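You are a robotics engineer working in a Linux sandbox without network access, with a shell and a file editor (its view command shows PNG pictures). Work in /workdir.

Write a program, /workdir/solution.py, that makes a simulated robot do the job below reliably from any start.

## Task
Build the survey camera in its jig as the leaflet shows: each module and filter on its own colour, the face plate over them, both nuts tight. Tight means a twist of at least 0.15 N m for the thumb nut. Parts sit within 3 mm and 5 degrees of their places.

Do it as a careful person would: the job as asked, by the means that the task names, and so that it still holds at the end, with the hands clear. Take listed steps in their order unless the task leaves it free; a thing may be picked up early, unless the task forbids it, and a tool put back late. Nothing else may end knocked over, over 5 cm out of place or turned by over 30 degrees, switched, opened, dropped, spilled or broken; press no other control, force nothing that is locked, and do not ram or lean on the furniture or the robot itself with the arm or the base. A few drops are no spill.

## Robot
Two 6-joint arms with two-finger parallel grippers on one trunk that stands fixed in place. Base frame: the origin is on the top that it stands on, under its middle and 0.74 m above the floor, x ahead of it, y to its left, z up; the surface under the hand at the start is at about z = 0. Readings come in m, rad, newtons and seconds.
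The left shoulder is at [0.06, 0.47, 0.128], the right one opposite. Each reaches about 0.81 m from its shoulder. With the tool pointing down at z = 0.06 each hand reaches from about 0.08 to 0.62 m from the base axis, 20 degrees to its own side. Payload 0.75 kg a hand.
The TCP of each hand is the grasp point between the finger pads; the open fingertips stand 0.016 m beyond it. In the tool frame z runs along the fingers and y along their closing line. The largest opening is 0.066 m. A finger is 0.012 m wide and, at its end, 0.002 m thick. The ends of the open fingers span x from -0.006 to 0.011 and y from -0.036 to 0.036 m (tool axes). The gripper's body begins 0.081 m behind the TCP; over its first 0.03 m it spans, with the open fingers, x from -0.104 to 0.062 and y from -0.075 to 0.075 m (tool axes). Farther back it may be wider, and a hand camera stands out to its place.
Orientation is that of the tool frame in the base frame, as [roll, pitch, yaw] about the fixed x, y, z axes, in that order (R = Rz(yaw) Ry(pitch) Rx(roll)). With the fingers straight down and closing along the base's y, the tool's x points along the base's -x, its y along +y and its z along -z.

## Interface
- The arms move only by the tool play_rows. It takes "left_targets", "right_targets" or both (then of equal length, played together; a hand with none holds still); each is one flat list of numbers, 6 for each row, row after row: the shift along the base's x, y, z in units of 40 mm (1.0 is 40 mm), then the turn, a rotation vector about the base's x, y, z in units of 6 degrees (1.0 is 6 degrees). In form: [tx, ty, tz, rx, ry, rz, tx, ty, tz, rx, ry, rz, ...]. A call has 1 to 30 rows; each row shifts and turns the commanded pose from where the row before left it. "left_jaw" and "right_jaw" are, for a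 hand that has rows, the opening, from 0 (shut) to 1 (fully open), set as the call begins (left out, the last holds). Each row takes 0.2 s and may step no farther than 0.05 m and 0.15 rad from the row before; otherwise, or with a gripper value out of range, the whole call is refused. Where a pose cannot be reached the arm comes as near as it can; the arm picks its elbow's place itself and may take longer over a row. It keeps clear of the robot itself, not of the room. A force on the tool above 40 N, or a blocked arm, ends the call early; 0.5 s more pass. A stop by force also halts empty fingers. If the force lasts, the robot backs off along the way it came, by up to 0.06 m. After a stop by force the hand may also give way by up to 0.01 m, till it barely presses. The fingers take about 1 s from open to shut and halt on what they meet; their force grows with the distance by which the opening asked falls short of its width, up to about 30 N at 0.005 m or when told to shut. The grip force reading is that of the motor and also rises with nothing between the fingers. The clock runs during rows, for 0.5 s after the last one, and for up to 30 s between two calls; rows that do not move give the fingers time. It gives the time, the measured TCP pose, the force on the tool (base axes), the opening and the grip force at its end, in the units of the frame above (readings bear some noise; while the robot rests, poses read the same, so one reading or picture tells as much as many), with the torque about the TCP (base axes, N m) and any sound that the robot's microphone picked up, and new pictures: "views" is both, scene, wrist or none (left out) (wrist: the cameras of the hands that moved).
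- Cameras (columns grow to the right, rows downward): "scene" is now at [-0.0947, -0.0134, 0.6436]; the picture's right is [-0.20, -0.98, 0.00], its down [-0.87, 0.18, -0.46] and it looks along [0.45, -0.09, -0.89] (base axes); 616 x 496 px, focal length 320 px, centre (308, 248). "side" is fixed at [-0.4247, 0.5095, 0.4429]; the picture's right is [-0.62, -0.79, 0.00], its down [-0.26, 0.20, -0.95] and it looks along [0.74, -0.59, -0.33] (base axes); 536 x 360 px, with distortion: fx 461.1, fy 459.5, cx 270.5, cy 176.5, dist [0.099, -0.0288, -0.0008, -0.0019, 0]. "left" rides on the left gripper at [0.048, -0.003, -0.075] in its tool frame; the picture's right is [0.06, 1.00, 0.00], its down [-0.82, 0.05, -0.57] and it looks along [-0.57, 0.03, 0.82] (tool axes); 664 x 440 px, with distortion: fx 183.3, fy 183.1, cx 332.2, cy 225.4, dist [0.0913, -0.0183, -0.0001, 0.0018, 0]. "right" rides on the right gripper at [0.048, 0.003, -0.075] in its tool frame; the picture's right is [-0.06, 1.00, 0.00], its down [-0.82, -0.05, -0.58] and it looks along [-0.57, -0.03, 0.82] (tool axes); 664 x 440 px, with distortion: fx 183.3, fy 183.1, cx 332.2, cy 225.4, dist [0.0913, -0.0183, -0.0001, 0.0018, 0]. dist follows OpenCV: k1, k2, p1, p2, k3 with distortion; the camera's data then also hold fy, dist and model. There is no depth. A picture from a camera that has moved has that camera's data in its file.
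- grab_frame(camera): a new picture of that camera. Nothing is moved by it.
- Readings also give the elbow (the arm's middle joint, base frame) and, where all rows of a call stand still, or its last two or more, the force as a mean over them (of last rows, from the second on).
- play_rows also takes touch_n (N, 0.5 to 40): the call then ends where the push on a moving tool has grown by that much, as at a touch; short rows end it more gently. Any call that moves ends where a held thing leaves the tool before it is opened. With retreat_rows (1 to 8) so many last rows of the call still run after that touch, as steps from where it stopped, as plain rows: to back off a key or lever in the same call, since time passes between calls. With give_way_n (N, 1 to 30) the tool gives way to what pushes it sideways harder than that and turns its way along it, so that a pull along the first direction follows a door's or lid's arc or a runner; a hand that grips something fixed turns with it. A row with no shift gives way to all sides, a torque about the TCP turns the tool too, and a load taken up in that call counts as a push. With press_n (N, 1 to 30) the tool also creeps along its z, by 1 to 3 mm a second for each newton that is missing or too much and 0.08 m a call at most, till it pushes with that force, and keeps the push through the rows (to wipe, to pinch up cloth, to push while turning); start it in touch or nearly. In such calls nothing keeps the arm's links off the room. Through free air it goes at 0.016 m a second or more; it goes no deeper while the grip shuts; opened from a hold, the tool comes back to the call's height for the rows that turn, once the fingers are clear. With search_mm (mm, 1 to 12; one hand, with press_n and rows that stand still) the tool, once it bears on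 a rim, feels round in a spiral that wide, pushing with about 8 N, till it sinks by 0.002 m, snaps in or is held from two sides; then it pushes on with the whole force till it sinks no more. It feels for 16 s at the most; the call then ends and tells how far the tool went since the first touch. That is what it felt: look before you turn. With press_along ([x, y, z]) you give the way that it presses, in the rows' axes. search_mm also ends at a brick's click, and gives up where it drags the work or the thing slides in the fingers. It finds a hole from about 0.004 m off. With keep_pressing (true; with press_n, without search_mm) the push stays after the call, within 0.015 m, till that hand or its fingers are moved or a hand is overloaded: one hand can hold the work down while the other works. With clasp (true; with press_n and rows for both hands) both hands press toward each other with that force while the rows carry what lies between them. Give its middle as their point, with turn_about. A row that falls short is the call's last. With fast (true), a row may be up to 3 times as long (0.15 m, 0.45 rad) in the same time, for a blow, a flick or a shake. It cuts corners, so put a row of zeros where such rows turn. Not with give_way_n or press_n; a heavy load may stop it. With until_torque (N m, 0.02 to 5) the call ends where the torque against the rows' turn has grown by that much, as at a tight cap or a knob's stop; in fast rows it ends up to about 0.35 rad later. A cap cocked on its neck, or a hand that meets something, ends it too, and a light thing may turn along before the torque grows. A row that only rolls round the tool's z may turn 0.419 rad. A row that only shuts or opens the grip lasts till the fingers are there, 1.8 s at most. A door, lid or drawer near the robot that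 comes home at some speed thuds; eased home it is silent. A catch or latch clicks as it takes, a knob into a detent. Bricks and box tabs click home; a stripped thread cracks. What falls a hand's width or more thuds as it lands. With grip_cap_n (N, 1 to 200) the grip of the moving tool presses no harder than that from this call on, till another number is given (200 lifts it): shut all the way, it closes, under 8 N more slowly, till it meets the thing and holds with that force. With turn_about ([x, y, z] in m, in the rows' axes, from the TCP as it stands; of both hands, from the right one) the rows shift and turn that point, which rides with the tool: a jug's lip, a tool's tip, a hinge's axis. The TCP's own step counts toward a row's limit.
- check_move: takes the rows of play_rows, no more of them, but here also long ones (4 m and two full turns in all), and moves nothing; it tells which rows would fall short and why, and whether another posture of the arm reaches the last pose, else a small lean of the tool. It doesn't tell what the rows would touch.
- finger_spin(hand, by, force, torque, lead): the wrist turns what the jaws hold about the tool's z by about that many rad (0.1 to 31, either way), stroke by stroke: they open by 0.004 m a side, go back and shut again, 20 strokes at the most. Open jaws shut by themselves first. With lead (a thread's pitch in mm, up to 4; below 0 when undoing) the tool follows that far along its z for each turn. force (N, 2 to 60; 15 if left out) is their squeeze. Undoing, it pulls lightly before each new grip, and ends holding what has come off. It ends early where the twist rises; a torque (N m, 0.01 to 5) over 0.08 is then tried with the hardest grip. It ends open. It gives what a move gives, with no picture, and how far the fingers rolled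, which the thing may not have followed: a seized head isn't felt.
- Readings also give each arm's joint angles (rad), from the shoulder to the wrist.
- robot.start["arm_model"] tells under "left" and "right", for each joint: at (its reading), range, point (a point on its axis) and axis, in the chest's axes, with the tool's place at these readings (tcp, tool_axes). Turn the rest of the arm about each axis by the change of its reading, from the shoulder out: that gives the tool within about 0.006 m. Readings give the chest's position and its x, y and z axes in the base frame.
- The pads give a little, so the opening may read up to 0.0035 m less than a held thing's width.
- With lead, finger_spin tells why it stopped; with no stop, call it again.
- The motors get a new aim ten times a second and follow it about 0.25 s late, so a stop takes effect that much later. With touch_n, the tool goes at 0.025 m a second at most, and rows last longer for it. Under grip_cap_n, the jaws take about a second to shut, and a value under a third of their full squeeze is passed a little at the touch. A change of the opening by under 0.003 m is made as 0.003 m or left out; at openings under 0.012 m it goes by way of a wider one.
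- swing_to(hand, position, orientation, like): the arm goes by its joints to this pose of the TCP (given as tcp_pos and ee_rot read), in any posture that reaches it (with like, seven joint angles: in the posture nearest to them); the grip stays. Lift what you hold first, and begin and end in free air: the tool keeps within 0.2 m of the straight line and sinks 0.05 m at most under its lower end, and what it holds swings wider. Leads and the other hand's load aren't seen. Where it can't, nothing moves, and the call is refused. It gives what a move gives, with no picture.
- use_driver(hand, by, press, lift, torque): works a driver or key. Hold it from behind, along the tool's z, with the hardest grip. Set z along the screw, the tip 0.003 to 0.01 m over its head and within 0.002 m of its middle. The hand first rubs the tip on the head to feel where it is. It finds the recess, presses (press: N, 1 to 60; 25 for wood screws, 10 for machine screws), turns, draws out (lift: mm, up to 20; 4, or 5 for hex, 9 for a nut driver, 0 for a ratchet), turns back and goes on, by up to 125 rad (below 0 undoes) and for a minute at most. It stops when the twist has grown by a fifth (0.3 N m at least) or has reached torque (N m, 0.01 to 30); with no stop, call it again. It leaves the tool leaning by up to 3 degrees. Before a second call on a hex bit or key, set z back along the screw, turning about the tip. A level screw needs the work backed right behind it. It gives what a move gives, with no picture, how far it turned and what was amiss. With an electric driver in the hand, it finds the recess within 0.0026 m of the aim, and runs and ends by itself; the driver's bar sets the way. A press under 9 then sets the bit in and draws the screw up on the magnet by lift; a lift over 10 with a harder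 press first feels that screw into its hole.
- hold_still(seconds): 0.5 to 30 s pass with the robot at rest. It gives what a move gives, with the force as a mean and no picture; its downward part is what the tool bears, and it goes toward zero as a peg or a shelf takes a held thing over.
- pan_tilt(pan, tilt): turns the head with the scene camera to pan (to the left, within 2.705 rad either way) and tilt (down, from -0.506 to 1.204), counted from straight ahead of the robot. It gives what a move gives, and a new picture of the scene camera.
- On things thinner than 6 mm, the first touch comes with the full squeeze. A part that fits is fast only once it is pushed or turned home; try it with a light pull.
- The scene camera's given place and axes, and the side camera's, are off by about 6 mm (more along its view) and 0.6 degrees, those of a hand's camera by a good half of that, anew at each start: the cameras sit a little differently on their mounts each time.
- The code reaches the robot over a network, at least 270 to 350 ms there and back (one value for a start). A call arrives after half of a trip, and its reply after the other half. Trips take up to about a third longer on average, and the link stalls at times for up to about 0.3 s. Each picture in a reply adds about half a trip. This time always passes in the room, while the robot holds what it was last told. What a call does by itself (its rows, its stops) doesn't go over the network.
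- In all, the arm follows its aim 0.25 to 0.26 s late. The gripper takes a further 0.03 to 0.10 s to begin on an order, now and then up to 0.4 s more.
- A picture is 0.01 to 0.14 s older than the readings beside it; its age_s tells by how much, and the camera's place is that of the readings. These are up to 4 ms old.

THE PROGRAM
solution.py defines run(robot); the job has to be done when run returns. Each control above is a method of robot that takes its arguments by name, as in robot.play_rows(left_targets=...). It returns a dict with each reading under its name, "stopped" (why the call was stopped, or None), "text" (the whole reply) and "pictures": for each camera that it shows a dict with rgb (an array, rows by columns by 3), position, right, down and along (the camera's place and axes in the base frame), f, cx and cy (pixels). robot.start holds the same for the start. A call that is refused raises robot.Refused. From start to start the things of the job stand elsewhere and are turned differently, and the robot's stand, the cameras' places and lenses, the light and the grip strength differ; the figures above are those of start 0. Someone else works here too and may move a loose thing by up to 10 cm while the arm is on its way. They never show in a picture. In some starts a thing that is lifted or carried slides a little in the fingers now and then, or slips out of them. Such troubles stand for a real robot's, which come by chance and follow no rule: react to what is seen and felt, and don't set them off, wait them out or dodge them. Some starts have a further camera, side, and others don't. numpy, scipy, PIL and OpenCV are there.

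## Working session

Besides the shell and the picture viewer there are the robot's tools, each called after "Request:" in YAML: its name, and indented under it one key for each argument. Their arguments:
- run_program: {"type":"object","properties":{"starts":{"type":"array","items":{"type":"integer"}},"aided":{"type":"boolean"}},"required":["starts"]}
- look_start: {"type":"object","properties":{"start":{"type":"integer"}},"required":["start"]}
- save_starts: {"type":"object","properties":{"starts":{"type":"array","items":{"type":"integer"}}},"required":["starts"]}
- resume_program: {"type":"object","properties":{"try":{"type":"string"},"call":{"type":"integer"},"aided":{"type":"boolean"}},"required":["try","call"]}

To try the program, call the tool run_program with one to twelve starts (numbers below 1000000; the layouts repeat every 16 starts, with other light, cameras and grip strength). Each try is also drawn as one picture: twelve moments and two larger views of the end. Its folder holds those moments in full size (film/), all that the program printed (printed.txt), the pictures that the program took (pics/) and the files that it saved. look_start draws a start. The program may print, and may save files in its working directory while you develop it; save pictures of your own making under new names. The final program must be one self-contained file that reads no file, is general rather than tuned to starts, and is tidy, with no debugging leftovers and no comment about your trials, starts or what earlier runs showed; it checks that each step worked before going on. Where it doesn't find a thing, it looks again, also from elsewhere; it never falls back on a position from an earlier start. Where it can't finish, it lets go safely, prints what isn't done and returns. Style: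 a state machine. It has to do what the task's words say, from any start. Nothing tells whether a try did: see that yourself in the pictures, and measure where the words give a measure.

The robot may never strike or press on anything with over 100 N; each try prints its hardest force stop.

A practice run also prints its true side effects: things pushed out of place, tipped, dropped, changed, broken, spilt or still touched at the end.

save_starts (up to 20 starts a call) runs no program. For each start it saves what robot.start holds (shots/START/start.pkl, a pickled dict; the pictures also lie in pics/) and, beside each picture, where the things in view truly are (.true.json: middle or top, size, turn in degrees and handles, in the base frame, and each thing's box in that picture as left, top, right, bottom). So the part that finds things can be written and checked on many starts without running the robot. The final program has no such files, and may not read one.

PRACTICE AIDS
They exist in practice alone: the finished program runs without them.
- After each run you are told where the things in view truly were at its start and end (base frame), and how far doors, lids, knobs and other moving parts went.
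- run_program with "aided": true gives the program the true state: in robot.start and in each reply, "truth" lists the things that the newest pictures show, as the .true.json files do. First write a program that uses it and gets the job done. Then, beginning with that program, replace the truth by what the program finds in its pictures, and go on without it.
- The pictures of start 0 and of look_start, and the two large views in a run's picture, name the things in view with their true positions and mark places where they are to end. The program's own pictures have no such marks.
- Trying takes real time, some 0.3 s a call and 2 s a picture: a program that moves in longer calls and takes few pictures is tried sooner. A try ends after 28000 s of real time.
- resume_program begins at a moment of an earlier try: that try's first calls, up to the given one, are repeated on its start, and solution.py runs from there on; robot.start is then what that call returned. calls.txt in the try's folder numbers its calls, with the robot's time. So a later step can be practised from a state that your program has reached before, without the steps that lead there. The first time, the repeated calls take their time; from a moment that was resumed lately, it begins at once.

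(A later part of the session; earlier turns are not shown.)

Request:
run_program:
  starts: [149,151,152,153,154,155,156,157,158,159,160,161]
  aided: false

```text
start 149: the program ran to its end; ended at 1111 s after 490 calls; force stops 0; side effects: none; picture: runs/058_start149/film.png
truly, at the start (base frame, m): blue camera module middle [0.363, 0.36, 0.02], turned 113.0 degrees; blue lens filter middle [0.413, 0.098, 0.009], turned 66.0 degrees; green camera module middle [0.16, 0.114, 0.02], turned 74.0 degrees; green lens filter middle [0.406, -0.001, 0.009], turned -77.0 degrees; red camera module middle [0.482, 0.187, 0.02], turned 77.0 degrees; red lens filter middle [0.483, -0.063, 0.009], turned 88.0 degrees; purple camera module middle [0.233, 0.367, 0.02], turned 84.0 degrees; purple lens filter middle [0.241, -0.143, 0.009], turned 166.0 degrees; face plate middle [0.198, -0.272, 0.013], turned 162.0 degrees; thumb nut middle [0.386, 0.204, 0.011], turned -79.0 degrees; thumb nut middle [0.274, 0.229, 0.011], turned 57.0 degrees; tablet computer middle [0.663, -0.5, 0.004], turned -86.0 degrees
truly, at the end (base frame, m): blue camera module middle [0.313, 0.045, 0.036], turned 90.0 degrees; blue lens filter middle [0.313, 0.045, 0.052], turned -175.0 degrees; green camera module middle [0.312, -0.005, 0.036], turned 180.0 degrees; green lens filter middle [0.312, -0.005, 0.052], turned -79.0 degrees; red camera module middle [0.263, 0.045, 0.036], turned 180.0 degrees; red lens filter middle [0.264, 0.045, 0.052], turned 120.0 degrees; purple camera module middle [0.263, -0.005, 0.036], turned 0.0 degrees; purple lens filter middle [0.263, -0.005, 0.052], turned -165.0 degrees; face plate middle [0.288, 0.02, 0.058], turned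 90.0 degrees; thumb nut middle [0.287, -0.048, 0.06], turned 17.0 degrees; thumb nut middle [0.288, 0.088, 0.06], turned -168.0 degrees; torch middle [0.663, 0.54, 0.022], turned -94.0 degrees; tablet computer middle [0.663, -0.5, 0.004], turned -86.0 degrees
The survey camera is built and both nuts are tight.

start 151: the program ran to its end; ended at 942 s after 436 calls; force stops 0; side effects: none; picture: runs/058_start151/film.png
truly, at the start (base frame, m): blue camera module middle [0.382, 0.364, 0.02], turned 126.0 degrees; blue lens filter middle [0.286, -0.304, 0.009], turned 17.0 degrees; green camera module middle [0.38, 0.058, 0.02], turned 2.0 degrees; green lens filter middle [0.263, -0.102, 0.009], turned 28.0 degrees; red camera module middle [0.418, 0.199, 0.02], turned -20.0 degrees; red lens filter middle [0.352, 0.16, 0.009], turned 158.0 degrees; purple camera module middle [0.276, 0.168, 0.02], turned -119.0 degrees; purple lens filter middle [0.322, -0.204, 0.009], turned 146.0 degrees; face plate middle [0.045, -0.153, 0.013], turned -152.0 degrees; thumb nut middle [0.196, 0.296, 0.011], turned 160.0 degrees; thumb nut middle [0.095, 0.248, 0.011], turned -97.0 degrees; tablet computer middle [0.613, -0.5, 0.004], turned -86.0 degrees; torch middle [0.613, 0.54, 0.022], turned -94.0 degrees
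truly, at the end (base frame, m): blue camera module middle [0.263, 0.045, 0.036], turned -1.0 degrees; blue lens filter middle [0.263, 0.045, 0.052], turned 46.0 degrees; green camera module middle [0.263, -0.005, 0.036], turned 89.0 degrees; green lens filter middle [0.263, -0.004, 0.052], turned -93.0 degrees; red camera module middle [0.214, 0.045, 0.036], turned -1.0 degrees; red lens filter middle [0.214, 0.046, 0.052], turned 8.0 degrees; purple camera module middle [0.213, -0.005, 0.036], turned 179.0 degrees; purple lens filter middle [0.213, -0.004, 0.052], turned 145.0 degrees; face plate middle [0.238, 0.021, 0.058], turned -90.0 degrees; thumb nut middle [0.239, 0.088, 0.06], turned -67.0 degrees; thumb nut middle [0.237, -0.048, 0.06], turned -167.0 degrees; torch middle [0.613, 0.54, 0.022], turned -94.0 degrees; tablet computer middle [0.613, -0.5, 0.004], turned -86.0 degrees
The survey camera is built and both nuts are tight.

start 152: the program ran to its end; ended at 1026 s after 461 calls; force stops 0; side effects: none; picture: runs/058_start152/film.png
truly, at the start (base frame, m): blue camera module middle [0.296, 0.213, 0.02], turned -125.0 degrees; blue lens filter middle [0.357, -0.131, 0.009], turned 92.0 degrees; green camera module middle [0.309, 0.298, 0.02], turned -106.0 degrees; green lens filter middle [0.397, 0.025, 0.009], turned 44.0 degrees; red camera module middle [0.185, 0.047, 0.02], turned 90.0 degrees; red lens filter middle [0.47, -0.023, 0.009], turned 0.0 degrees; purple camera module middle [0.083, 0.255, 0.02], turned 140.0 degrees; purple lens filter middle [0.149, -0.222, 0.009], turned 126.0 degrees; face plate middle [0.346, -0.387, 0.013], turned -24.0 degrees; thumb nut middle [0.285, 0.142, 0.011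], turned -81.0 degrees; thumb nut middle [0.207, 0.226, 0.011], turned -16.0 degrees; camera housing middle [0.288, 0.02, 0.032], turned -90.0 degrees; leaflet middle [0.614, -0.061, 0.133], turned -95.0 degrees
truly, at the end (base frame, m): blue camera module middle [0.313, 0.046, 0.036], turned -90.0 degrees; blue lens filter middle [0.313, 0.046, 0.052], turned 17.0 degrees; green camera module middle [0.313, -0.005, 0.036], turned 180.0 degrees; green lens filter middle [0.313, -0.005, 0.052], turned 135.0 degrees; red camera module middle [0.263, 0.046, 0.036], turned -90.0 degrees; red lens filter middle [0.264, 0.046, 0.052], turned 119.0 degrees; purple camera module middle [0.263, -0.004, 0.036], turned 89.0 degrees; purple lens filter middle [0.264, -0.004, 0.052], turned 155.0 degrees; face plate middle [0.288, 0.02, 0.058], turned 90.0 degrees; thumb nut middle [0.287, -0.048, 0.06], turned -97.0 degrees; thumb nut middle [0.288, 0.088, 0.06], turned 127.0 degrees; tablet computer middle [0.663, -0.5, 0.004], turned -86.0 degrees; torch middle [0.663, 0.54, 0.022], turned -94.0 degrees
The survey camera is built and both nuts are tight.

start 153: the program ran to its end; ended at 934 s after 424 calls; force stops 0; side effects: none; picture: runs/058_start153/film.png
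truly, at the start (base frame, m): blue camera module middle [0.4, 0.108, 0.02], turned 99.0 degrees; blue lens filter middle [0.164, 0.084, 0.009], turned 86.0 degrees; green camera module middle [0.335, 0.272, 0.02], turned -77.0 degrees; green lens filter middle [0.264, -0.184, 0.009], turned 44.0 degrees; red camera module middle [0.319, 0.181, 0.02], turned -162.0 degrees; red lens filter middle [0.213, -0.101, 0.009], turned -151.0 degrees; purple camera module middle [0.415, 0.302, 0.02], turned 29.0 degrees; purple lens filter middle [0.273, -0.106, 0.009], turned 5.0 degrees; face plate middle [0.276, -0.393, 0.013], turned 170.0 degrees; thumb nut middle [0.196, 0.167, 0.011], turned -120.0 degrees; thumb nut middle [0.396, 0.179, 0.011], turned 171.0 degrees; camera housing middle [0.288, 0.02, 0.032], turned -90.0 degrees; leaflet middle [0.635, -0.096, 0.133], turned -103.0 degrees; torch middle [0.663, 0.54, 0.022], turned -94.0 degrees
truly, at the end (base frame, m): blue camera module middle [0.313, 0.045, 0.036], turned -90.0 degrees; blue lens filter middle [0.313, 0.046, 0.052], turned 144.0 degrees; green camera module middle [0.313, -0.005, 0.036], turned -90.0 degrees; green lens filter middle [0.313, -0.004, 0.052], turned -137.0 degrees; red camera module middle [0.263, 0.046, 0.036], turned 90.0 degrees; red lens filter middle [0.263, 0.046, 0.052], turned -63.0 degrees; purple camera module middle [0.263, -0.004, 0.036], turned -90.0 degrees; purple lens filter middle [0.263, -0.004, 0.052], turned 4.0 degrees; face plate middle [0.288, 0.02, 0.058], turned -91.0 degrees; thumb nut middle [0.287, -0.048, 0.06], turned 14.0 degrees; thumb nut middle [0.288, 0.088, 0.06], turned -85.0 degrees; tablet computer middle [0.663, -0.5, 0.004], turned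 -86.0 degrees; torch middle [0.663, 0.54, 0.022], turned -94.0 degrees
The survey camera is built and both nuts are tight.

start 154: the program ran to its end; ended at 1020 s after 501 calls; force stops 0; side effects: none; picture: runs/058_start154/film.png
truly, at the start (base frame, m): blue camera module middle [0.3, 0.259, 0.02], turned -95.0 degrees; blue lens filter middle [0.186, 0.109, 0.009], turned -63.0 degrees; green camera module middle [0.45, 0.226, 0.02], turned -87.0 degrees; green lens filter middle [0.321, -0.048, 0.009], turned -144.0 degrees; red camera module middle [0.435, 0.122, 0.02], turned -4.0 degrees; red lens filter middle [0.1, -0.052, 0.009], turned 82.0 degrees; purple camera module middle [0.424, 0.454, 0.02], turned -165.0 degrees; purple lens filter middle [0.074, -0.182, 0.009], turned -10.0 degrees; face plate middle [0.392, -0.272, 0.013], turned -116.0 degrees; thumb nut middle [0.026, 0.314, 0.011], turned 121.0 degrees; thumb nut middle [0.236, 0.265, 0.011], turned -95.0 degrees; tablet computer middle [0.663, -0.45, 0.004], turned -86.0 degrees; camera housing middle [0.288, 0.07, 0.032], turned -90.0 degrees; power bank middle [0.663, -0.77, 0.008], turned -94.0 degrees
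truly, at the end (base frame, m): blue camera module middle [0.313, 0.095, 0.036], turned -90.0 degrees; blue lens filter middle [0.313, 0.095, 0.052], turned 146.0 degrees; green camera module middle [0.313, 0.045, 0.036], turned -91.0 degrees; green lens filter middle [0.313, 0.045, 0.052], turned -115.0 degrees; red camera module middle [0.263, 0.096, 0.036], turned -91.0 degrees; red lens filter middle [0.263, 0.095, 0.052], turned 140.0 degrees; purple camera module middle [0.263, 0.046, 0.036], turned -1.0 degrees; purple lens filter middle [0.263, 0.046, 0.052], turned 107.0 degrees; face plate middle [0.288, 0.07, 0.058], turned -91.0 degrees; thumb nut middle [0.289, 0.138, 0.06], turned -80.0 degrees; thumb nut middle [0.287, 0.002, 0.06], turned 33.0 degrees; tablet computer middle [0.663, -0.45, 0.004], turned -86.0 degrees; torch middle [0.663, 0.59, 0.022], turned -94.0 degrees
The survey camera is built and both nuts are tight.

start 155: the program ran to its end; ended at 981 s after 453 calls; force stops 0; side effects: none; picture: runs/058_start155/film.png
truly, at the start (base frame, m): blue camera module middle [0.225, 0.234, 0.02], turned 21.0 degrees; blue lens filter middle [0.329, 0.022, 0.009], turned -63.0 degrees; green camera module middle [0.352, 0.365, 0.02], turned -71.0 degrees; green lens filter middle [0.106, -0.139, 0.009], turned 101.0 degrees; red camera module middle [0.317, 0.135, 0.02], turned -67.0 degrees; red lens filter middle [0.125, 0.009, 0.009], turned -58.0 degrees; purple camera module middle [0.173, 0.23, 0.02], turned 93.0 degrees; purple lens filter middle [0.375, -0.146, 0.009], turned -82.0 degrees; face plate middle [0.226, -0.197, 0.013], turned 91.0 degrees; thumb nut middle [0.354, 0.264, 0.011], turned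 97.0 degrees; thumb nut middle [0.044, 0.256, 0.011], turned -12.0 degrees; tablet computer middle [0.613, -0.5, 0.004], turned -86.0 degrees; torch middle [0.613, 0.54, 0.022], turned -94.0 degrees; leaflet middle [0.555, 0.067, 0.133], turned -75.0 degrees
truly, at the end (base frame, m): blue camera module middle [0.263, 0.045, 0.036], turned 0.0 degrees; blue lens filter middle [0.263, 0.045, 0.052], turned 146.0 degrees; green camera module middle [0.262, -0.005, 0.036], turned 179.0 degrees; green lens filter middle [0.262, -0.005, 0.052], turned 11.0 degrees; red camera module middle [0.214, 0.046, 0.036], turned -91.0 degrees; red lens filter middle [0.214, 0.046, 0.052], turned 1.0 degrees; purple camera module middle [0.213, -0.004, 0.036], turned -1.0 degrees; purple lens filter middle [0.213, -0.004, 0.052], turned -82.0 degrees; face plate middle [0.238, 0.02, 0.058], turned 89.0 degrees; thumb nut middle [0.239, 0.088, 0.06], turned -16.0 degrees; thumb nut middle [0.237, -0.048, 0.06], turned -140.0 degrees; torch middle [0.613, 0.54, 0.022], turned -94.0 degrees; tablet computer middle [0.613, -0.5, 0.004], turned -86.0 degrees
The survey camera is built and both nuts are tight.

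start 156: the program ran to its end; ended at 1056 s after 473 calls; force stops 0; side effects: none; picture: runs/058_start156/film.png
truly, at the start (base frame, m): blue camera module middle [0.126, 0.145, 0.02], turned 153.0 degrees; blue lens filter middle [0.375, -0.151, 0.009], turned -45.0 degrees; green camera module middle [0.196, 0.208, 0.02], turned 45.0 degrees; green lens filter middle [0.214, -0.19, 0.009], turned -114.0 degrees; red camera module middle [0.272, 0.34, 0.02], turned 47.0 degrees; red lens filter middle [0.301, 0.168, 0.009], turned 36.0 degrees; purple camera module middle [0.026, 0.214, 0.02], turned -50.0 degrees; purple lens filter middle [0.316, -0.109, 0.009], turned 9.0 degrees; face plate middle [0.315, -0.357, 0.013], turned -120.0 degrees; thumb nut middle [0.348, 0.446, 0.011], turned 167.0 degrees; thumb nut middle [0.408, 0.368, 0.011], turned 86.0 degrees; tablet computer middle [0.663, -0.5, 0.004], turned -86.0 degrees; torch middle [0.663, 0.54, 0.022], turned -94.0 degrees
truly, at the end (base frame, m): blue camera module middle [0.313, 0.046, 0.036], turned 179.0 degrees; blue lens filter middle [0.313, 0.046, 0.052], turned 41.0 degrees; green camera module middle [0.313, -0.004, 0.036], turned 90.0 degrees; green lens filter middle [0.313, -0.004, 0.052], turned 36.0 degrees; red camera module middle [0.263, 0.046, 0.036], turned 179.0 degrees; red lens filter middle [0.263, 0.046, 0.052], turned 95.0 degrees; purple camera module middle [0.263, -0.004, 0.036], turned 0.0 degrees; purple lens filter middle [0.263, -0.004, 0.052], turned 129.0 degrees; face plate middle [0.288, 0.02, 0.058], turned -90.0 degrees; thumb nut middle [0.288, 0.088, 0.06], turned -118.0 degrees; thumb nut middle [0.287, -0.048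, 0.06], turned 92.0 degrees; torch middle [0.663, 0.54, 0.022], turned -94.0 degrees; tablet computer middle [0.663, -0.5, 0.004], turned -86.0 degrees
The survey camera is built and both nuts are tight.

start 157: the program ran to its end; ended at 1047 s after 464 calls; force stops 0; side effects: none; picture: runs/058_start157/film.png
truly, at the start (base frame, m): blue camera module middle [0.293, 0.197, 0.02], turned 65.0 degrees; blue lens filter middle [0.169, 0.035, 0.009], turned -119.0 degrees; green camera module middle [0.389, 0.065, 0.02], turned -144.0 degrees; green lens filter middle [0.261, -0.222, 0.009], turned -10.0 degrees; red camera module middle [0.288, 0.311, 0.02], turned 29.0 degrees; red lens filter middle [0.267, -0.136, 0.009], turned -144.0 degrees; purple camera module middle [0.149, 0.299, 0.02], turned 50.0 degrees; purple lens filter middle [0.197, -0.09, 0.009], turned -132.0 degrees; face plate middle [0.377, -0.376, 0.013], turned 48.0 degrees; thumb nut middle [0.181, 0.103, 0.011], turned 70.0 degrees; thumb nut middle [0.139, 0.15, 0.011], turned 149.0 degrees; camera housing middle [0.288, 0.02, 0.032], turned -90.0 degrees; leaflet middle [0.577, 0.069, 0.133], turned -94.0 degrees
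truly, at the end (base frame, m): blue camera module middle [0.313, 0.045, 0.036], turned 179.0 degrees; blue lens filter middle [0.314, 0.045, 0.052], turned 1.0 degrees; green camera module middle [0.313, -0.005, 0.036], turned -91.0 degrees; green lens filter middle [0.314, -0.005, 0.052], turned 138.0 degrees; red camera module middle [0.264, 0.046, 0.036], turned 179.0 degrees; red lens filter middle [0.264, 0.046, 0.052], turned 35.0 degrees; purple camera module middle [0.262, -0.004, 0.036], turned -1.0 degrees; purple lens filter middle [0.263, -0.005, 0.052], turned -14.0 degrees; face plate middle [0.288, 0.021, 0.058], turned 89.0 degrees; thumb nut middle [0.287, -0.048, 0.06], turned 177.0 degrees; thumb nut middle [0.289, 0.088, 0.06], turned -75.0 degrees; torch middle [0.663, 0.54, 0.022], turned -94.0 degrees; tablet computer middle [0.663, -0.5, 0.004], turned -86.0 degrees
The survey camera is built and both nuts are tight.

start 158: the program ran to its end; ended at 1097 s after 520 calls; force stops 0; side effects: none; picture: runs/058_start158/film.png
truly, at the start (base frame, m): blue camera module middle [0.35, 0.368, 0.02], turned -69.0 degrees; blue lens filter middle [0.37, -0.329, 0.009], turned -42.0 degrees; green camera module middle [0.395, -0.036, 0.02], turned 77.0 degrees; green lens filter middle [0.345, -0.186, 0.009], turned 19.0 degrees; red camera module middle [0.3, 0.251, 0.02], turned -172.0 degrees; red lens filter middle [0.375, 0.169, 0.009], turned -94.0 degrees; purple camera module middle [0.302, 0.191, 0.02], turned -115.0 degrees; purple lens filter middle [0.183, -0.039, 0.009], turned -124.0 degrees; face plate middle [0.185, -0.242, 0.013], turned 114.0 degrees; thumb nut middle [0.109, 0.178, 0.011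], turned 35.0 degrees; thumb nut middle [0.209, 0.415, 0.011], turned 27.0 degrees; tablet computer middle [0.663, -0.45, 0.004], turned -86.0 degrees; camera housing middle [0.288, 0.07, 0.032], turned -90.0 degrees; leaflet middle [0.563, 0.067, 0.133], turned -83.0 degrees; torch middle [0.663, 0.59, 0.022], turned -94.0 degrees; power bank middle [0.663, -0.77, 0.008], turned -94.0 degrees
truly, at the end (base frame, m): blue camera module middle [0.313, 0.096, 0.036], turned -90.0 degrees; blue lens filter middle [0.313, 0.095, 0.052], turned 62.0 degrees; green camera module middle [0.313, 0.045, 0.036], turned 91.0 degrees; green lens filter middle [0.312, 0.045, 0.052], turned 18.0 degrees; red camera module middle [0.263, 0.096, 0.036], turned 180.0 degrees; red lens filter middle [0.264, 0.096, 0.052], turned -121.0 degrees; purple camera module middle [0.263, 0.046, 0.036], turned 89.0 degrees; purple lens filter middle [0.263, 0.046, 0.052], turned 56.0 degrees; face plate middle [0.288, 0.071, 0.058], turned 90.0 degrees; thumb nut middle [0.287, 0.002, 0.06], turned -164.0 degrees; thumb nut middle [0.288, 0.138, 0.06], turned 140.0 degrees; torch middle [0.663, 0.59, 0.022], turned -94.0 degrees; tablet computer middle [0.663, -0.45, 0.004], turned -86.0 degrees
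The survey camera is built and both nuts are tight.

start 159: the program ran to its end; ended at 988 s after 466 calls; force stops 0; side effects: none; picture: runs/058_start159/film.png
truly, at the start (base frame, m): blue camera module middle [0.47, 0.178, 0.02], turned 166.0 degrees; blue lens filter middle [0.082, -0.147, 0.009], turned 8.0 degrees; green camera module middle [0.417, 0.013, 0.02], turned -176.0 degrees; green lens filter middle [0.398, 0.101, 0.009], turned -167.0 degrees; red camera module middle [0.443, 0.377, 0.02], turned 86.0 degrees; red lens filter middle [0.297, 0.197, 0.009], turned -175.0 degrees; purple camera module middle [0.308, 0.288, 0.02], turned -161.0 degrees; purple lens filter middle [0.205, -0.011, 0.009], turned 86.0 degrees; face plate middle [0.296, -0.344, 0.013], turned 176.0 degrees; thumb nut middle [0.24, 0.3, 0.011], turned -39.0 degrees; thumb nut middle [0.113, 0.065, 0.011], turned -5.0 degrees; camera housing middle [0.288, 0.02, 0.032], turned -90.0 degrees; leaflet middle [0.634, 0.097, 0.133], turned -99.0 degrees
truly, at the end (base frame, m): blue camera module middle [0.313, 0.045, 0.036], turned -90.0 degrees; blue lens filter middle [0.313, 0.045, 0.052], turned 36.0 degrees; green camera module middle [0.313, -0.005, 0.036], turned 179.0 degrees; green lens filter middle [0.313, -0.004, 0.052], turned -110.0 degrees; red camera module middle [0.264, 0.046, 0.036], turned 179.0 degrees; red lens filter middle [0.264, 0.046, 0.052], turned 94.0 degrees; purple camera module middle [0.263, -0.004, 0.036], turned 179.0 degrees; purple lens filter middle [0.263, -0.004, 0.052], turned 114.0 degrees; face plate middle [0.288, 0.021, 0.058], turned -91.0 degrees; thumb nut middle [0.289, 0.088, 0.06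], turned 95.0 degrees; thumb nut middle [0.287, -0.048, 0.06], turned 71.0 degrees; tablet computer middle [0.663, -0.5, 0.004], turned -86.0 degrees; torch middle [0.663, 0.54, 0.022], turned -94.0 degrees
The survey camera is built and both nuts are tight.

start 160: the program ran to its end; ended at 1033 s after 454 calls; force stops 0; side effects: none; picture: runs/058_start160/film.png
truly, at the start (base frame, m): blue camera module middle [0.323, 0.182, 0.02], turned -180.0 degrees; blue lens filter middle [0.164, -0.367, 0.009], turned 87.0 degrees; green camera module middle [0.38, 0.078, 0.02], turned 115.0 degrees; green lens filter middle [0.39, -0.016, 0.009], turned 14.0 degrees; red camera module middle [0.4, 0.196, 0.02], turned -83.0 degrees; red lens filter middle [0.222, -0.235, 0.009], turned -7.0 degrees; purple camera module middle [0.301, 0.337, 0.02], turned 11.0 degrees; purple lens filter middle [0.394, -0.323, 0.009], turned 44.0 degrees; face plate middle [0.329, -0.47, 0.013], turned 75.0 degrees; thumb nut middle [0.134, 0.025, 0.011], turned -76.0 degrees; thumb nut middle [0.236, 0.261, 0.011], turned -54.0 degrees; camera housing middle [0.288, -0.08, 0.032], turned -90.0 degrees; leaflet middle [0.567, -0.019, 0.133], turned -88.0 degrees; torch middle [0.663, 0.44, 0.022], turned -94.0 degrees
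truly, at the end (base frame, m): blue camera module middle [0.313, -0.055, 0.036], turned -91.0 degrees; blue lens filter middle [0.313, -0.054, 0.052], turned 26.0 degrees; green camera module middle [0.312, -0.104, 0.036], turned 0.0 degrees; green lens filter middle [0.312, -0.104, 0.052], turned 163.0 degrees; red camera module middle [0.263, -0.054, 0.036], turned -90.0 degrees; red lens filter middle [0.263, -0.054, 0.052], turned 172.0 degrees; purple camera module middle [0.262, -0.104, 0.036], turned 0.0 degrees; purple lens filter middle [0.262, -0.104, 0.052], turned 14.0 degrees; face plate middle [0.288, -0.079, 0.058], turned 89.0 degrees; thumb nut middle [0.287, -0.148, 0.06], turned 90.0 degrees; thumb nut middle [0.288, -0.012, 0.06], turned 80.0 degrees; torch middle [0.663, 0.44, 0.022], turned -94.0 degrees; tablet computer middle [0.663, -0.6, 0.004], turned -86.0 degrees; camera housing middle [0.288, -0.08, 0.032], turned -90.0 degrees
The survey camera is built and both nuts are tight.

start 161: the program ran to its end; ended at 911 s after 413 calls; force stops 12, the hardest at 58 N; side effects: survey housing was pushed out of place; survey nut2 is still touched; survey face is still touched; survey face does not stay where it was left; picture: runs/058_start161/film.png
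truly, at the start (base frame, m): blue camera module middle [0.282, 0.289, 0.02], turned -112.0 degrees; blue lens filter middle [0.182, -0.06, 0.009], turned -144.0 degrees; green camera module middle [0.436, 0.458, 0.02], turned 170.0 degrees; green lens filter middle [0.342, -0.006, 0.009], turned 97.0 degrees; red camera module middle [0.286, 0.539, 0.02], turned 32.0 degrees; red lens filter middle [0.387, 0.077, 0.009], turned 31.0 degrees; purple camera module middle [0.443, 0.302, 0.02], turned -71.0 degrees; purple lens filter middle [0.28, -0.009, 0.009], turned -164.0 degrees; face plate middle [0.186, -0.289, 0.013], turned -124.0 degrees; thumb nut middle [0.33, 0.357, 0.011], turned -5.0 degrees; thumb nut middle [0.075, 0.11, 0.011], turned 58.0 degrees; tablet computer middle [0.663, -0.4, 0.004], turned -86.0 degrees; camera housing middle [0.288, 0.12, 0.032], turned -90.0 degrees; power bank middle [0.663, -0.72, 0.008], turned -94.0 degrees; torch middle [0.663, 0.64, 0.022], turned -94.0 degrees
truly, at the end (base frame, m): blue camera module middle [0.137, -0.077, 0.028], turned 142.0 degrees; blue lens filter middle [0.137, -0.077, 0.045], turned -172.0 degrees; green camera module middle [0.168, -0.037, 0.028], turned -128.0 degrees; green lens filter middle [0.168, -0.037, 0.044], turned -52.0 degrees; red camera module middle [0.177, -0.107, 0.028], turned 142.0 degrees; red lens filter middle [0.177, -0.108, 0.044], turned 170.0 degrees; purple camera module middle [0.207, -0.068, 0.028], turned -128.0 degrees; purple lens filter middle [0.207, -0.068, 0.044], turned -80.0 degrees; face plate middle [0.176, -0.066, 0.075], turned -128.0 degrees; thumb nut middle [0.33, 0.357, 0.011], turned -5.0 degrees; thumb nut middle [0.214, -0.019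, 0.057], turned -136.0 degrees; camera housing middle [0.172, -0.072, 0.024], turned 52.0 degrees; leaflet middle [0.56, 0.027, 0.133], turned -82.0 degrees; tablet computer middle [0.663, -0.4, 0.004], turned -86.0 degrees
Stopped: 'carry' was tried too often. Not done: gold thumb nut, gold thumb nut
The left hand could not get clear: stopped in row 9 (left hand): the force on the tool passed its limit at 42 N (the readings are from after the stop); the commanded pose is now the measured one
```

View /workdir/runs/058_start161/film.png

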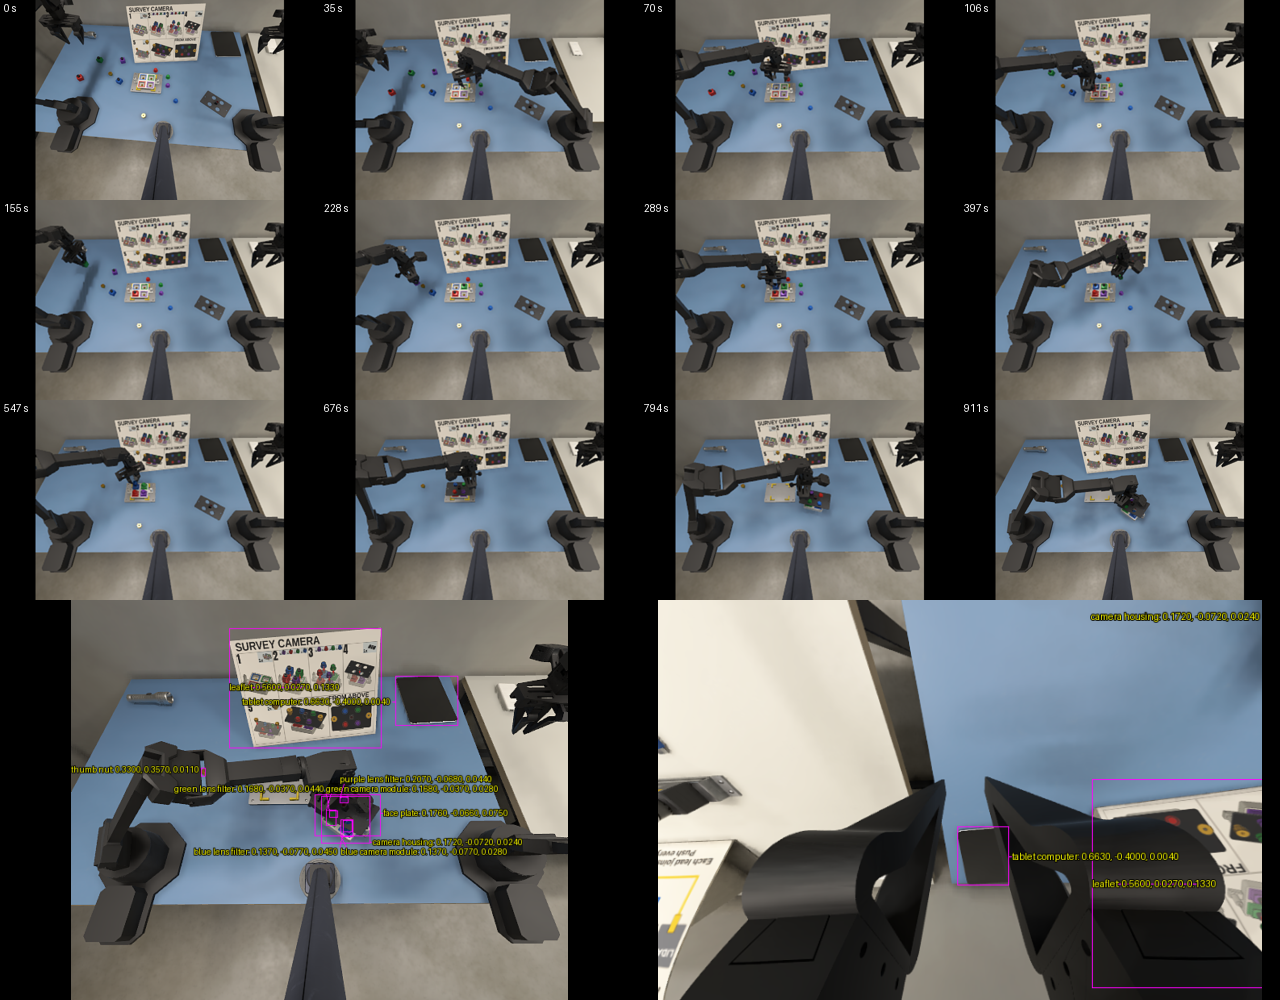

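```bash
cd /workdir && ls runs/058_start161 runs/058_start161/film; ls runs/058_start161/pics | wc -l; cat runs/058_start161/printed.txt; tail -130 runs/058_start161/calls.txt | cut -c1-220
```

```text
runs/058_start161:
calls.txt
film
film.png
pics
printed.txt
solution.py

runs/058_start161/film:
00_0s.png
01_35s.png
02_70s.png
03_106s.png
04_155s.png
05_228s.png
06_289s.png
07_397s.png
08_547s.png
09_676s.png
10_794s.png
11_911s.png
244
Stopped: 'carry' was tried too often. Not done: gold thumb nut, gold thumb nut
The left hand could not get clear: stopped in row 9 (left hand): the force on the tool passed its limit at 42 N (the readings are from after the stop); the commanded pose is now the measured one
284 620.2 s play_rows
285 622.5 s play_rows
286 623.6 s play_rows
287 629.9 s play_rows
288 634.6 s play_rows
289 635.7 s play_rows
290 642.6 s play_rows
291 644.8 s play_rows
292 645.9 s play_rows
293 648.2 s play_rows
294 650.1 s play_rows
295 651.8 s play_rows
296 654.5 s play_rows
297 655.6 s play_rows
298 661.3 s play_rows
299 663.8 s play_rows
300 665.6 s play_rows
301 666.8 s play_rows
302 669.1 s play_rows
303 671.1 s play_rows
304 673.0 s play_rows
305 674.1 s play_rows
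306 676.4 s play_rows
307 678.4 s play_rows
308 680.3 s play_rows
309 681.4 s play_rows
310 684.4 s play_rows
311 693.7 s play_rows
312 696.1 s play_rows
313 701.0 s play_rows
314 702.9 s play_rows
315 704.0 s play_rows
316 705.9 s play_rows
317 706.9 s play_rows
318 709.3 s play_rows
319 711.1 s play_rows
320 713.0 s play_rows
321 714.1 s play_rows
322 716.6 s play_rows
323 718.6 s play_rows
324 720.5 s play_rows
325 721.6 s play_rows
326 725.3 s play_rows
327 728.4 s play_rows
328 730.9 s play_rows
329 732.0 s play_rows
330 734.6 s play_rows
331 736.8 s play_rows
332 738.0 s swing_to
333 739.1 s play_rows
334 742.8 s play_rows
335 749.5 s play_rows
336 752.5 s play_rows
337 753.5 s play_rows
338 755.3 s play_rows
339 757.8 s play_rows
340 759.0 s swing_to
341 760.0 s play_rows
342 763.0 s play_rows
343 764.8 s play_rows
344 767.0 s play_rows
345 769.4 s play_rows
346 770.5 s swing_to
347 771.6 s play_rows
348 774.6 s play_rows
349 777.0 s play_rows
350 779.5 s play_rows
351 780.5 s swing_to
352 781.6 s play_rows
353 784.4 s play_rows
354 786.7 s play_rows
355 789.2 s play_rows
356 790.2 s swing_to
357 791.3 s play_rows
358 794.2 s play_rows
359 796.3 s play_rows
360 798.8 s play_rows
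361 799.9 s swing_to
362 801.0 s play_rows
363 803.9 s play_rows
364 806.6 s play_rows
365 807.7 s play_rows
366 809.3 s play_rows
367 811.9 s play_rows
368 813.1 s swing_to
369 814.1 s play_rows
370 816.4 s play_rows
371 818.9 s play_rows
372 821.6 s play_rows
373 823.6 s play_rows
374 824.7 s play_rows
375 828.4 s play_rows
376 831.8 s play_rows
377 834.4 s play_rows
378 835.5 s play_rows
379 838.3 s play_rows
380 839.8 s play_rows
381 842.6 s play_rows
382 843.8 s swing_to
383 844.8 s play_rows
384 848.0 s play_rows
385 854.9 s play_rows
386 856.8 s play_rows
387 859.0 s play_rows
388 861.7 s play_rows
389 862.8 s swing_to
390 863.8 s play_rows
391 866.8 s play_rows
392 869.8 s play_rows
393 870.8 s play_rows
394 872.5 s play_rows
395 875.2 s play_rows
396 876.4 s swing_to
397 877.5 s play_rows
398 880.3 s play_rows
399 882.3 s play_rows
400 884.7 s play_rows
401 887.4 s play_rows
402 888.5 s swing_to
403 889.5 s play_rows
404 892.7 s play_rows
405 895.7 s play_rows
406 896.8 s play_rows
407 898.6 s play_rows
408 901.3 s play_rows
409 902.4 s swing_to
410 904.3 s play_rows
411 905.4 s swing_to
412 908.0 s play_rows
413 910.5 s play_rows
```

```bash
cd /workdir && ls src dev && wc -l src/* && cat src/h_job.py | sed -n 1,420p
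```

```text
dev:
ba.pkl
ba.py
ba0.txt
ba1.txt
ba_prep.py
base.py
cams1.pkl
common.py
d1.py
e1.py
e10.py
e11.py
e12.py
e2.py
e3.py
e4.py
e5.py
e6.py
e7.py
e7lib.py
e8.py
e9.py
ed.py
ev1.py
ev2.py
fr.py
fr2.py
fr3.py
fs1.py
fs2.pkl
fs2.py
gl1.py
gl1_031.pkl
gl1_037.pkl
gl2.py
gl3.py
gl4.py
gl4_032.pkl
gl4_037.pkl
gl5.py
gl6.pkl
gl6.py
gl7.py
gl7_031.pkl
gl7_037.pkl
gl8.py
h_job_feel_stud.py
k1.py
k2.npz
k2.py
k3.py
k4.pkl
k4.py
k5.py
k6.py
k7.py
k8.py
kin.py
lib.py
logwrap.py
m1.py
m2.py
mont.py
n1.py
n2.py
n3.py
n4.py
n5.py
n6.py
n7.py
n8.py
nuts.py
pl.py
plot.py
rec.sh
revive.py
slips.py
src_032_backup
src_038_backup
src_045_backup
src_056_backup
summ.py
sv.py
t.py
t1.py
t10.py
t11.py
t12.py
t13.py
t2.py
t3.py
t4.py
t5.py
t6.py
t7.py
t8.py
t9.py
thr.py
trace.py
up1.py
up1_035.pkl
up1_037.pkl
up2.py
v1.py
vis.py
x1.py
x_drop.py
x_drop2.py
x_filter.py
x_jump.py
x_nut1.py
x_nut2.py
x_nuts_only.py
x_stud_err.py
x_tip.py
x_tip2.py
x_tip3.py
x_trim.py

src:
a_geometry.py
b_shapes.py
c_parts.py
d_vision.py
e_survey.py
f_arm.py
g_bench.py
h_job.py
   87 src/a_geometry.py
   95 src/b_shapes.py
  108 src/c_parts.py
  216 src/d_vision.py
  225 src/e_survey.py
  330 src/f_arm.py
  291 src/g_bench.py
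  599 src/h_job.py
 1951 total


# ----------------------------------------------------------------------------- the job

PRESS = 6 * MM                       # a command this far below the stud's tip gives some 2 N
QUICK_TURN = 34                      # rad; so much turning cannot yet bring a nut to its seat
MOST_TURN = 70
LEAD = 0.8 * MM / (2 * np.pi)        # of the thread, per rad
SEATED_TWIST = 0.11                  # readings in N m; they include the friction of the wrist
ASKED_TWIST = 0.15
ENOUGH_TWIST = 0.18                  # if three pulls reach it, each from a new hold
FULL_TWIST = 0.28
PULL_STEP = 0.025                    # rad
MOST_VISITS = 12                     # of one state for one part
GAZES = ((0, 1.1), (0.35, 1.15), (-0.35, 1.15), (0, 0.9))
LOOKOUTS = ((0.26, 0.05), (0.36, 0.25), (0.12, 0.2), (0.36, 0.5))
CLOSE = (5, 4, 3, 2, 1.5, 1.5)       # pixels searched across each edge, round by round
FIRM_HOLD = (MM, 0.6 * MM, 1.2 * MM, 0.012, 0.02, 0.015)     # how far a held part may shift and turn, in the tool's axes
LOOSE_HOLD = (4 * MM, MM, 5 * MM, 0.02, 0.1, 0.02)


def along(pose, spread):
    """The covariance of a spread that is given in the axes of a pose."""
    root = np.kron(np.eye(2), pose.R) * spread
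    return root @ root.T


def trusted(found, count=15):
    return found.share > 0.55 and found.count >= count


class Job:
    """The state machine. Each state is a method that does one step, checks it and returns the next state."""

    def __init__(self, robot):
        self.robot = robot
        self.arms = [Arm(robot, side) for side in ("left", "right")]
        self.bench = Bench(self.arms)
        self.arm = self.arms[0]                  # the arm at work; the other one is parked
        self.part = None                         # the part being built in
        self.held = None                         # its pose in the tool frame while it is held
        self.taken = None                        # the same as it was when it was taken, or last slid
        self.goal = None                         # its seat in the housing's frame, turned to suit the hand
        self.turned = 0.0                        # how far the nut has been turned on its stud
        self.pulls = []                          # the twists reached on it since it met its seat
        self.misses = 0                          # searches since the part was last seen
        self.visits = Counter()
        self.trouble = ""
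        self.mishaps = (Halted, robot.Refused, ValueError)

    def run(self, state):
        while state:
            self.visits[state] += 1
            if self.visits[state] > MOST_VISITS * (2 if state in (self.regrip, self.screw) else 1):
                self.trouble = f"'{state.__name__}' was tried too often"
                state = self.give_up
            try:
                state = state()
            except self.mishaps as stop:
                self.trouble = str(stop)
                state = self.recover

    # moves

    def rise(self):
        if self.arm.tool.p[2] < TRAVEL - 10 * MM:
            self.arm.line(raised(self.arm.tool))

    def travel(self, target, jaw=None):
        self.rise()
        load = self.held @ wire(self.part.shape, Z, 0.02)[0] if self.held else np.zeros((0, 3))
        path = self.bench.route(self.arm, target, load)
        if path is None:
            raise Halted("no free way for the hand")
        self.arm.follow(path, jaw)

    def park(self):
        rest = stance(0.3, self.arm.chain.shoulder[1], 0.22)
        if np.linalg.norm(self.arm.tool.p - rest.p) > 0.05:
            self.travel(rest)

    def use(self, arm):
        if arm is not self.arm:
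            self.park()
            self.arm = arm

    def get_clear(self):
        """Opens the fingers, unless they carry a loose part, and lifts the hand."""
        arm = self.arm
        if self.turned or self.held and arm.width < self.part.kind.width / 2:
            self.held = None
        if not self.held and arm.width > 10 * MM:
            arm.grip(arm.width + 10 * MM)
        arm.line(Pose((*arm.tool.p[:2], max(TRAVEL, arm.tool.p[2])), arm.tool.R))
        arm.anchor()

    def take(self, tool, pose):
        """Goes down to a tool pose, grips the part that lies at pose and lifts it; False if the jaws did not close on it."""
        arm, kind, opening = self.arm, self.part.kind, self.arm.width
        for height in (5 * MM, 0):
            arm.line(tool.moved(Z * height))
            if arm.tool.p[2] > tool.p[2] + height + 4 * MM:      # a finger has come down on something
                break
        else:
            arm.settle(tool, MM, tries=2)
            if np.linalg.norm(arm.tool.p - tool.p) < 3.5 * MM:
                arm.grip(0)
        if not kind.width - 3 * MM < arm.width < kind.width + 10 * MM:
            self.bench.shunned.append(tool)
            arm.grip(opening)
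            return False
        held = arm.tool.inv @ pose
        self.held = self.taken = held.moved(-Y * (held @ (Z * kind.waist))[1])
        self.rise()
        return True

    def over(self, height):
        """The tool pose that holds the part at a height above its seat."""
        return (self.bench.housing @ self.goal).moved(Z * height) @ self.held.inv

    def align(self, height):
        """Brings the held part to a height above its seat by eye; False if the hold is no longer good."""
        for _ in range(3):
            self.arm.line(self.over(height))
            self.arm.settle(self.over(height), 0.6 * MM, self.held.p, tries=2)
            if not self.sight_load():
                return False
            if np.hypot(*self.offset().p[:2]) < 1.1 * MM:
                break
        return True

    # looking

    def offset(self):
        """The held part's pose, counted from its seat."""
        return (self.bench.housing @ self.goal).inv @ self.arm.tool @ self.held

    def sight_work(self, view, hidden):
        """Updates the housing's pose, from its frames or from the face plate that covers them."""
        bench = self.bench
        plate = next(iter(bench.built(PLATE)), None)
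        place = plate.place if plate else Pose()
        shape = plate.shape if plate else bench.work()[0][0]
        others = (bench.work(plate) if plate else bench.work()[1:]) + [self.arm.fingers, *hidden]
        found = fit(view, shape, bench.housing @ place, [2 * MM] * 3 + [0.004, 0.004, 0.015], others,
                    prior=bench.home @ place, reaches=CLOSE)
        if trusted(found, 60):
            bench.housing = found.pose @ place.inv
        return trusted(found, 60)

    def sight_held(self, view):
        """Updates the part's pose in the hand; False if it is gone or about to go."""
        kind, tool = self.part.kind, self.arm.tool
        if self.arm.width < kind.width / 2:
            return False
        shape, before, others = self.part.shape, tool @ self.held, self.bench.work() + [self.arm.fingers]
        firm = FIRM_HOLD * np.repeat([1, 0.2 if kind is NUT else 1], 3)
        prior = tool @ self.taken if kind is NUT else before      # a nut's outline tells little of its distance
        found = kept = fit(view, shape, before, along(tool, firm), others, prior, reaches=(3, 2, 1.5, 1.5))
        if kept.share < 0.75 or np.linalg.norm(kept.pose.p - before.p) > 2 * MM:
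            start = slide_search(view, shape, before, 13 * MM, others, stride=MM, axes=tool.R.T[::2])[0]
            slid = [fit(view, shape, pose, along(tool, LOOSE_HOLD), others, prior, reaches=CLOSE) for pose in (before, start)]
            found = max([kept, *slid], key=lambda found: (found.share + 0.05 * (found is kept)) * found.count ** 0.5)
        if not trusted(found):
            return False
        self.held = tool.inv @ found.pose
        if found is not kept:
            self.taken = self.held
        pad, tip = self.held.inv @ np.array([kind.pad, TIP])
        return tip[2] < kind.top - 3 * MM and np.hypot(*pad[:2]) < (3 * MM if kind is NUT else kind.width / 4 + 2 * MM)

    def sight_load(self):
        """Looks at the held part and the work under it."""
        view = self.arm.look()
        good = self.sight_held(view)
        self.sight_work(view, [(self.part.shape, self.arm.tool @ self.held)])
        return good

    def sight_loose(self, view, part, radius):
        """The pose of a part that stands upright on the table near where it is thought to be; or None."""
        yaws = {MODULE: np.arange(-40, 41, 10), PLATE: (-4, 0, 4)}.get(part.kind, (0,)) if radius > 20 * MM else (0,)
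        others = [self.arm.fingers, *self.bench.work()]
        guess = Pose.flat(*part.pose.p[:2], 0, part.pose.yaw)
        start, score = slide_search(view, part.shape, guess, radius, others, np.array(yaws) * DEG)
        found = fit(view, part.shape, start, [0.01, 0.01, 0.0007, 0.01, 0.01, 0.15], others, prior=start, reaches=CLOSE)
        return Pose.flat(*found.pose.p, found.pose.yaw) if score > 0.2 and found.share > 0.6 and trusted(found) else None

    def surveys_from_head(self):
        self.park()
        for pan, tilt in GAZES:
            yield Survey(View(self.robot.pan_tilt(pan=pan, tilt=tilt)["pictures"]["scene"]))

    def surveys_from_hands(self):
        for arm in self.arms:
            self.use(arm)
            for x, y in LOOKOUTS:
                self.travel(stance(x, y * np.sign(arm.chain.shoulder[1]), 0.17), OPENING)
                yield Survey(arm.look(), [arm.fingers])

    def views_of_seat(self):
        """Views of the part's seat, with the housing's pose updated: from where the hand is, then from other sides."""
        arm, bench = self.arm, self.bench
        for swing in (0, 60, -120, 150, -60):
            if swing:
                tool = stance(*(bench.housing @ self.goal.p)[:2], TRAVEL, arm.tool.yaw - np.pi + swing * DEG)
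                if bench.rate(arm, tool, OPENING, []) == np.inf:
                    continue
                self.travel(tool)
            view = arm.look()
            self.sight_work(view, [(self.part.shape, bench.housing @ self.goal)])
            yield view

    def sight_nut(self):
        """The nut's pose counted from the tip of its stud, or None if it is not there."""
        for view in self.views_of_seat():
            stud = self.bench.housing @ self.goal
            guess = stud.moved(-Z * min(MM + LEAD * self.turned, 6 * MM))
            found = fit(view, self.part.shape, guess, [2 * MM, 2 * MM, MM] + [0.003] * 3,
                        self.bench.work() + [self.arm.fingers], reaches=CLOSE)
            if trusted(found):
                return stud.inv @ found.pose
        return None

    # states: getting ready

    def begin(self):
        """Takes both arms out of the head camera's view."""
        for self.arm in self.arms:
            self.arm.anchor()
            self.arm.line(stance(0.3, self.arm.chain.shoulder[1], 0.22), OPENING)
        return self.survey

    def survey(self):
        """Finds the housing, the leaflet and the parts with the head camera; failing the housing, from the hands."""
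        bench = self.bench
        for survey in self.surveys_from_head():
            bench.take_stock(survey)
            if bench.leaflet and all(part.pose for part in bench.parts):
                break
        surveys = self.surveys_from_hands()
        while bench.home is None and (survey := next(surveys, None)):
            bench.take_stock(survey)
        if bench.home is None:
            self.trouble = "the housing was not found"
            return self.give_up
        return self.calibrate

    def calibrate(self):
        """Measures the errors of each arm from pictures of the housing and of its own fingers."""
        bench = self.bench
        shape = bench.work()[0][0]
        for arm in self.arms[::-1]:
            self.use(arm)
            pictures = []
            for tool in bench.vantages(arm):
                self.travel(tool, OPENING)
                view = arm.look()
                pictures.append(view.rgb)
                radius, yaws = (21 * MM, (0,)) if arm.sightings else (48 * MM, (-6, -3, 0, 3, 6))
                start = slide_search(view, shape, bench.home, radius, [arm.fingers], np.array(yaws) * DEG, 3 * MM)[0]
                found = fit(view, shape, start, [0.02] * 3 + [0.1] * 3, [arm.fingers], reaches=(7, *CLOSE))
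                if found.share > 0.7 and found.count > 150:
                    arm.sight_housing(view, found, bench.home)
            if len(arm.sightings) < 4 or not arm.sight_fingers(pictures):
                return self.calibrate
            arm.calibrate()
        return self.choose

    # states: fetching a part

    def choose(self):
        """Takes the next part in the leaflet's order: modules, filters, face plate, nuts."""
        self.bench.shunned, self.turned, self.pulls = [], 0.0, []
        left = self.bench.loose()
        if not left:
            return self.finish
        kind = left[0].kind
        side = 1 if kind is NUT else -np.sign(self.arm.chain.shoulder[1])
        self.part = min(self.bench.loose(kind), key=lambda part: (part.put_off, side * part.pose.p[1] if part.pose else np.inf))
        self.visits = self.part.visits
        return self.approach

    def approach(self):
        """Takes a hand over the part and finds it, and its neighbours, in that hand's picture."""
        bench, part = self.bench, self.part
        plan = part.pose and bench.plan(part, self.arm)
        if not plan or not plan.arm:
            return self.search if part.rough else self.retrieve
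        self.use(plan.arm)
        self.travel(raised(plan.tool), part.kind.opening)
        view = self.arm.look()
        pose = self.sight_loose(view, part, 36 * MM)
        for other in bench.loose():
            if other is not part and other.pose and other.rough and np.linalg.norm(other.pose.p - part.pose.p) < 0.11:
                other.pose = self.sight_loose(view, other, 24 * MM) or other.pose
        if pose is None:
            bench.shunned.append(plan.tool)
            return self.search
        part.pose, part.rough = pose, False
        return self.grasp

    def grasp(self):
        """Looks at the part from close by, takes it and lifts it."""
        part, kind = self.part, self.part.kind
        plan = self.bench.plan(part, self.arm)
        if not plan.arm:
            return self.retrieve
        self.use(plan.arm)
        arm, grasp = self.arm, part.pose.inv @ plan.tool
        self.travel(raised(plan.tool), kind.opening)
        arm.line(plan.tool.moved(Z * 42 * MM))
        pose = self.sight_loose(arm.look(), part, 12 * MM)
        if pose is None:
            self.bench.shunned.append(plan.tool)
            return self.approach
        part.pose = pose
        return self.carry if self.take(pose @ grasp, pose) else self.approach

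    def carry(self):
        """Checks the hold and takes the part over its seat."""
        bench, part = self.bench, self.part
        if not self.sight_held(self.arm.look()):
            return self.put_down
        best = bench.best_stance(self.arm, part, bench.housing @ bench.seat(part), self.held.inv, True)
        if best.tool is None or (part.kind is NUT and np.arccos(-self.held.R[2, 2]) > 6 * DEG):
            return self.put_down
        self.goal = bench.housing.inv @ best.tool @ self.held
        self.travel(raised(best.tool))
        return self.start_thread if part.kind is NUT else self.seat

    def put_down(self):
        """Sets the part on bare table, for a new hold or for the other arm."""
        arm, bench, part = self.arm, self.bench, self.part
        if arm.width < part.kind.width / 2:
            self.held = None
            return self.search
        spots = [*bench.way_stations(part, arm.tool.p, 1), *bench.way_stations(part, bench.housing.p * (0.6, 0, 0), 6),
                 *itertools.islice(bench.free_spots(part.kind, arm.tool.p, part), 30)]
        stances = (bench.best_stance(arm, part, spot, grasp) for grasp in landings(part.shape, self.held) for spot in spots)
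        tool = next((best.tool for best in stances if best.tool), None)
        if tool is None:
            raise Halted("no room to put the part down")
        spot = tool @ self.held
        self.travel(raised(tool))
        arm.line(spot.moved(Z * 20 * MM) @ self.held.inv)
        self.sight_held(arm.look())
        arm.line(spot.moved(Z * 6 * MM) @ self.held.inv)
        arm.line(spot.moved(-Z * MM) @ self.held.inv, gently=True)
        arm.grip(part.kind.opening)
        self.held, part.pose = None, spot
        self.rise()
        return self.examine if self.visits[self.retrieve] else self.approach

    # states: a part is not where or as it should be

    def search(self):
        """Looks for the part, each time in another way: with the head camera, on the work, from the hands."""
        part, bench = self.part, self.bench
        part.pose, part.rough, way = None, True, self.misses % 3
        self.misses += 1
        if self.misses > 6:
            self.trouble = f"the {part} was not found"
            return self.give_up
        if way == 1:
            part.pose = bench.housing.moved(Z * 0.05)
            return self.examine
        for survey in self.surveys_from_hands() if way else self.surveys_from_head():
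            bench.take_stock(survey)
            if part.pose:
                return self.examine
        return self.search

    def examine(self):
        """Looks from three sides at where the part may be, and finds how it lies."""
        part, bench = self.part, self.bench
        place, surveys, standing = part.pose @ (Z * part.kind.waist), [], []
        self.use(min(self.arms, key=lambda arm: np.linalg.norm(arm.chain.shoulder - place)))
        for tool in bench.outlooks(self.arm, place):
            self.travel(tool, OPENING)
            view = self.arm.look()
            surveys.append(Survey(view, [self.arm.fingers]))
            standing += filter(None, [self.sight_loose(view, part, 36 * MM)])
        if len(standing) > 1 and np.ptp([pose.p for pose in standing], 0).max() < 3 * MM:
            pose = standing[0]
        else:
            hunt = Hunt(surveys, part.kind, part.paint, bench.around(place, part, 0.3) + bench.fixtures())
            centre, strength = hunt.locate(place, 0.13) if len(surveys) > 1 else (place, 0)
            if strength > 0.06 and np.linalg.norm(centre - place) > 35 * MM:
                part.pose = Pose(centre - Z * part.kind.waist)
                return self.examine
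            pose = hunt.pose(centre) if strength > 0.2 else None
        if pose is None:
            return self.approach if part.pose.p[2] < 4 * MM else self.search
        self.misses, part.rough = 0, False
        off = (bench.housing @ bench.seat(part, pose.p)).inv @ pose
        if pose.lean < 15 * DEG and np.hypot(*off.p[:2]) < 4 * MM and off.p[2] < 3 * MM and self.visits[self.inspect] < 3:
            self.goal = min(twins(part.kind, bench.seat(part, pose.p)), key=lambda seat: abs(wrap((bench.housing @ seat).yaw - pose.yaw)))
            self.travel(stance(*pose.p[:2], TRAVEL, self.arm.tool.yaw - np.pi))
            return self.regrip if part.kind is NUT else self.inspect
        self.turned, self.pulls = 0.0, []
        if pose.lean < 25 * DEG and pose.p[2] < 4 * MM:
            part.pose = Pose.flat(*pose.p[:2], 0, pose.yaw)
            return self.approach
        part.pose = pose
        return self.retrieve

    def retrieve(self):
        """Takes a fallen part such that it can be set down upright, or at least on its side."""
        part, kind = self.part, self.part.kind
        for opening in (kind.opening, kind.release):
            plan = self.bench.rescue(part, opening)
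            if plan.arm:
                self.use(plan.arm)
                self.travel(raised(plan.tool), opening)
                return self.put_down if self.take(plan.tool, part.pose) else self.examine
        if not part.put_off and len(self.bench.loose(kind)) > 1:
            part.put_off = True
            return self.choose
        self.trouble = f"no hand can get at the {part}"
        return self.give_up
```

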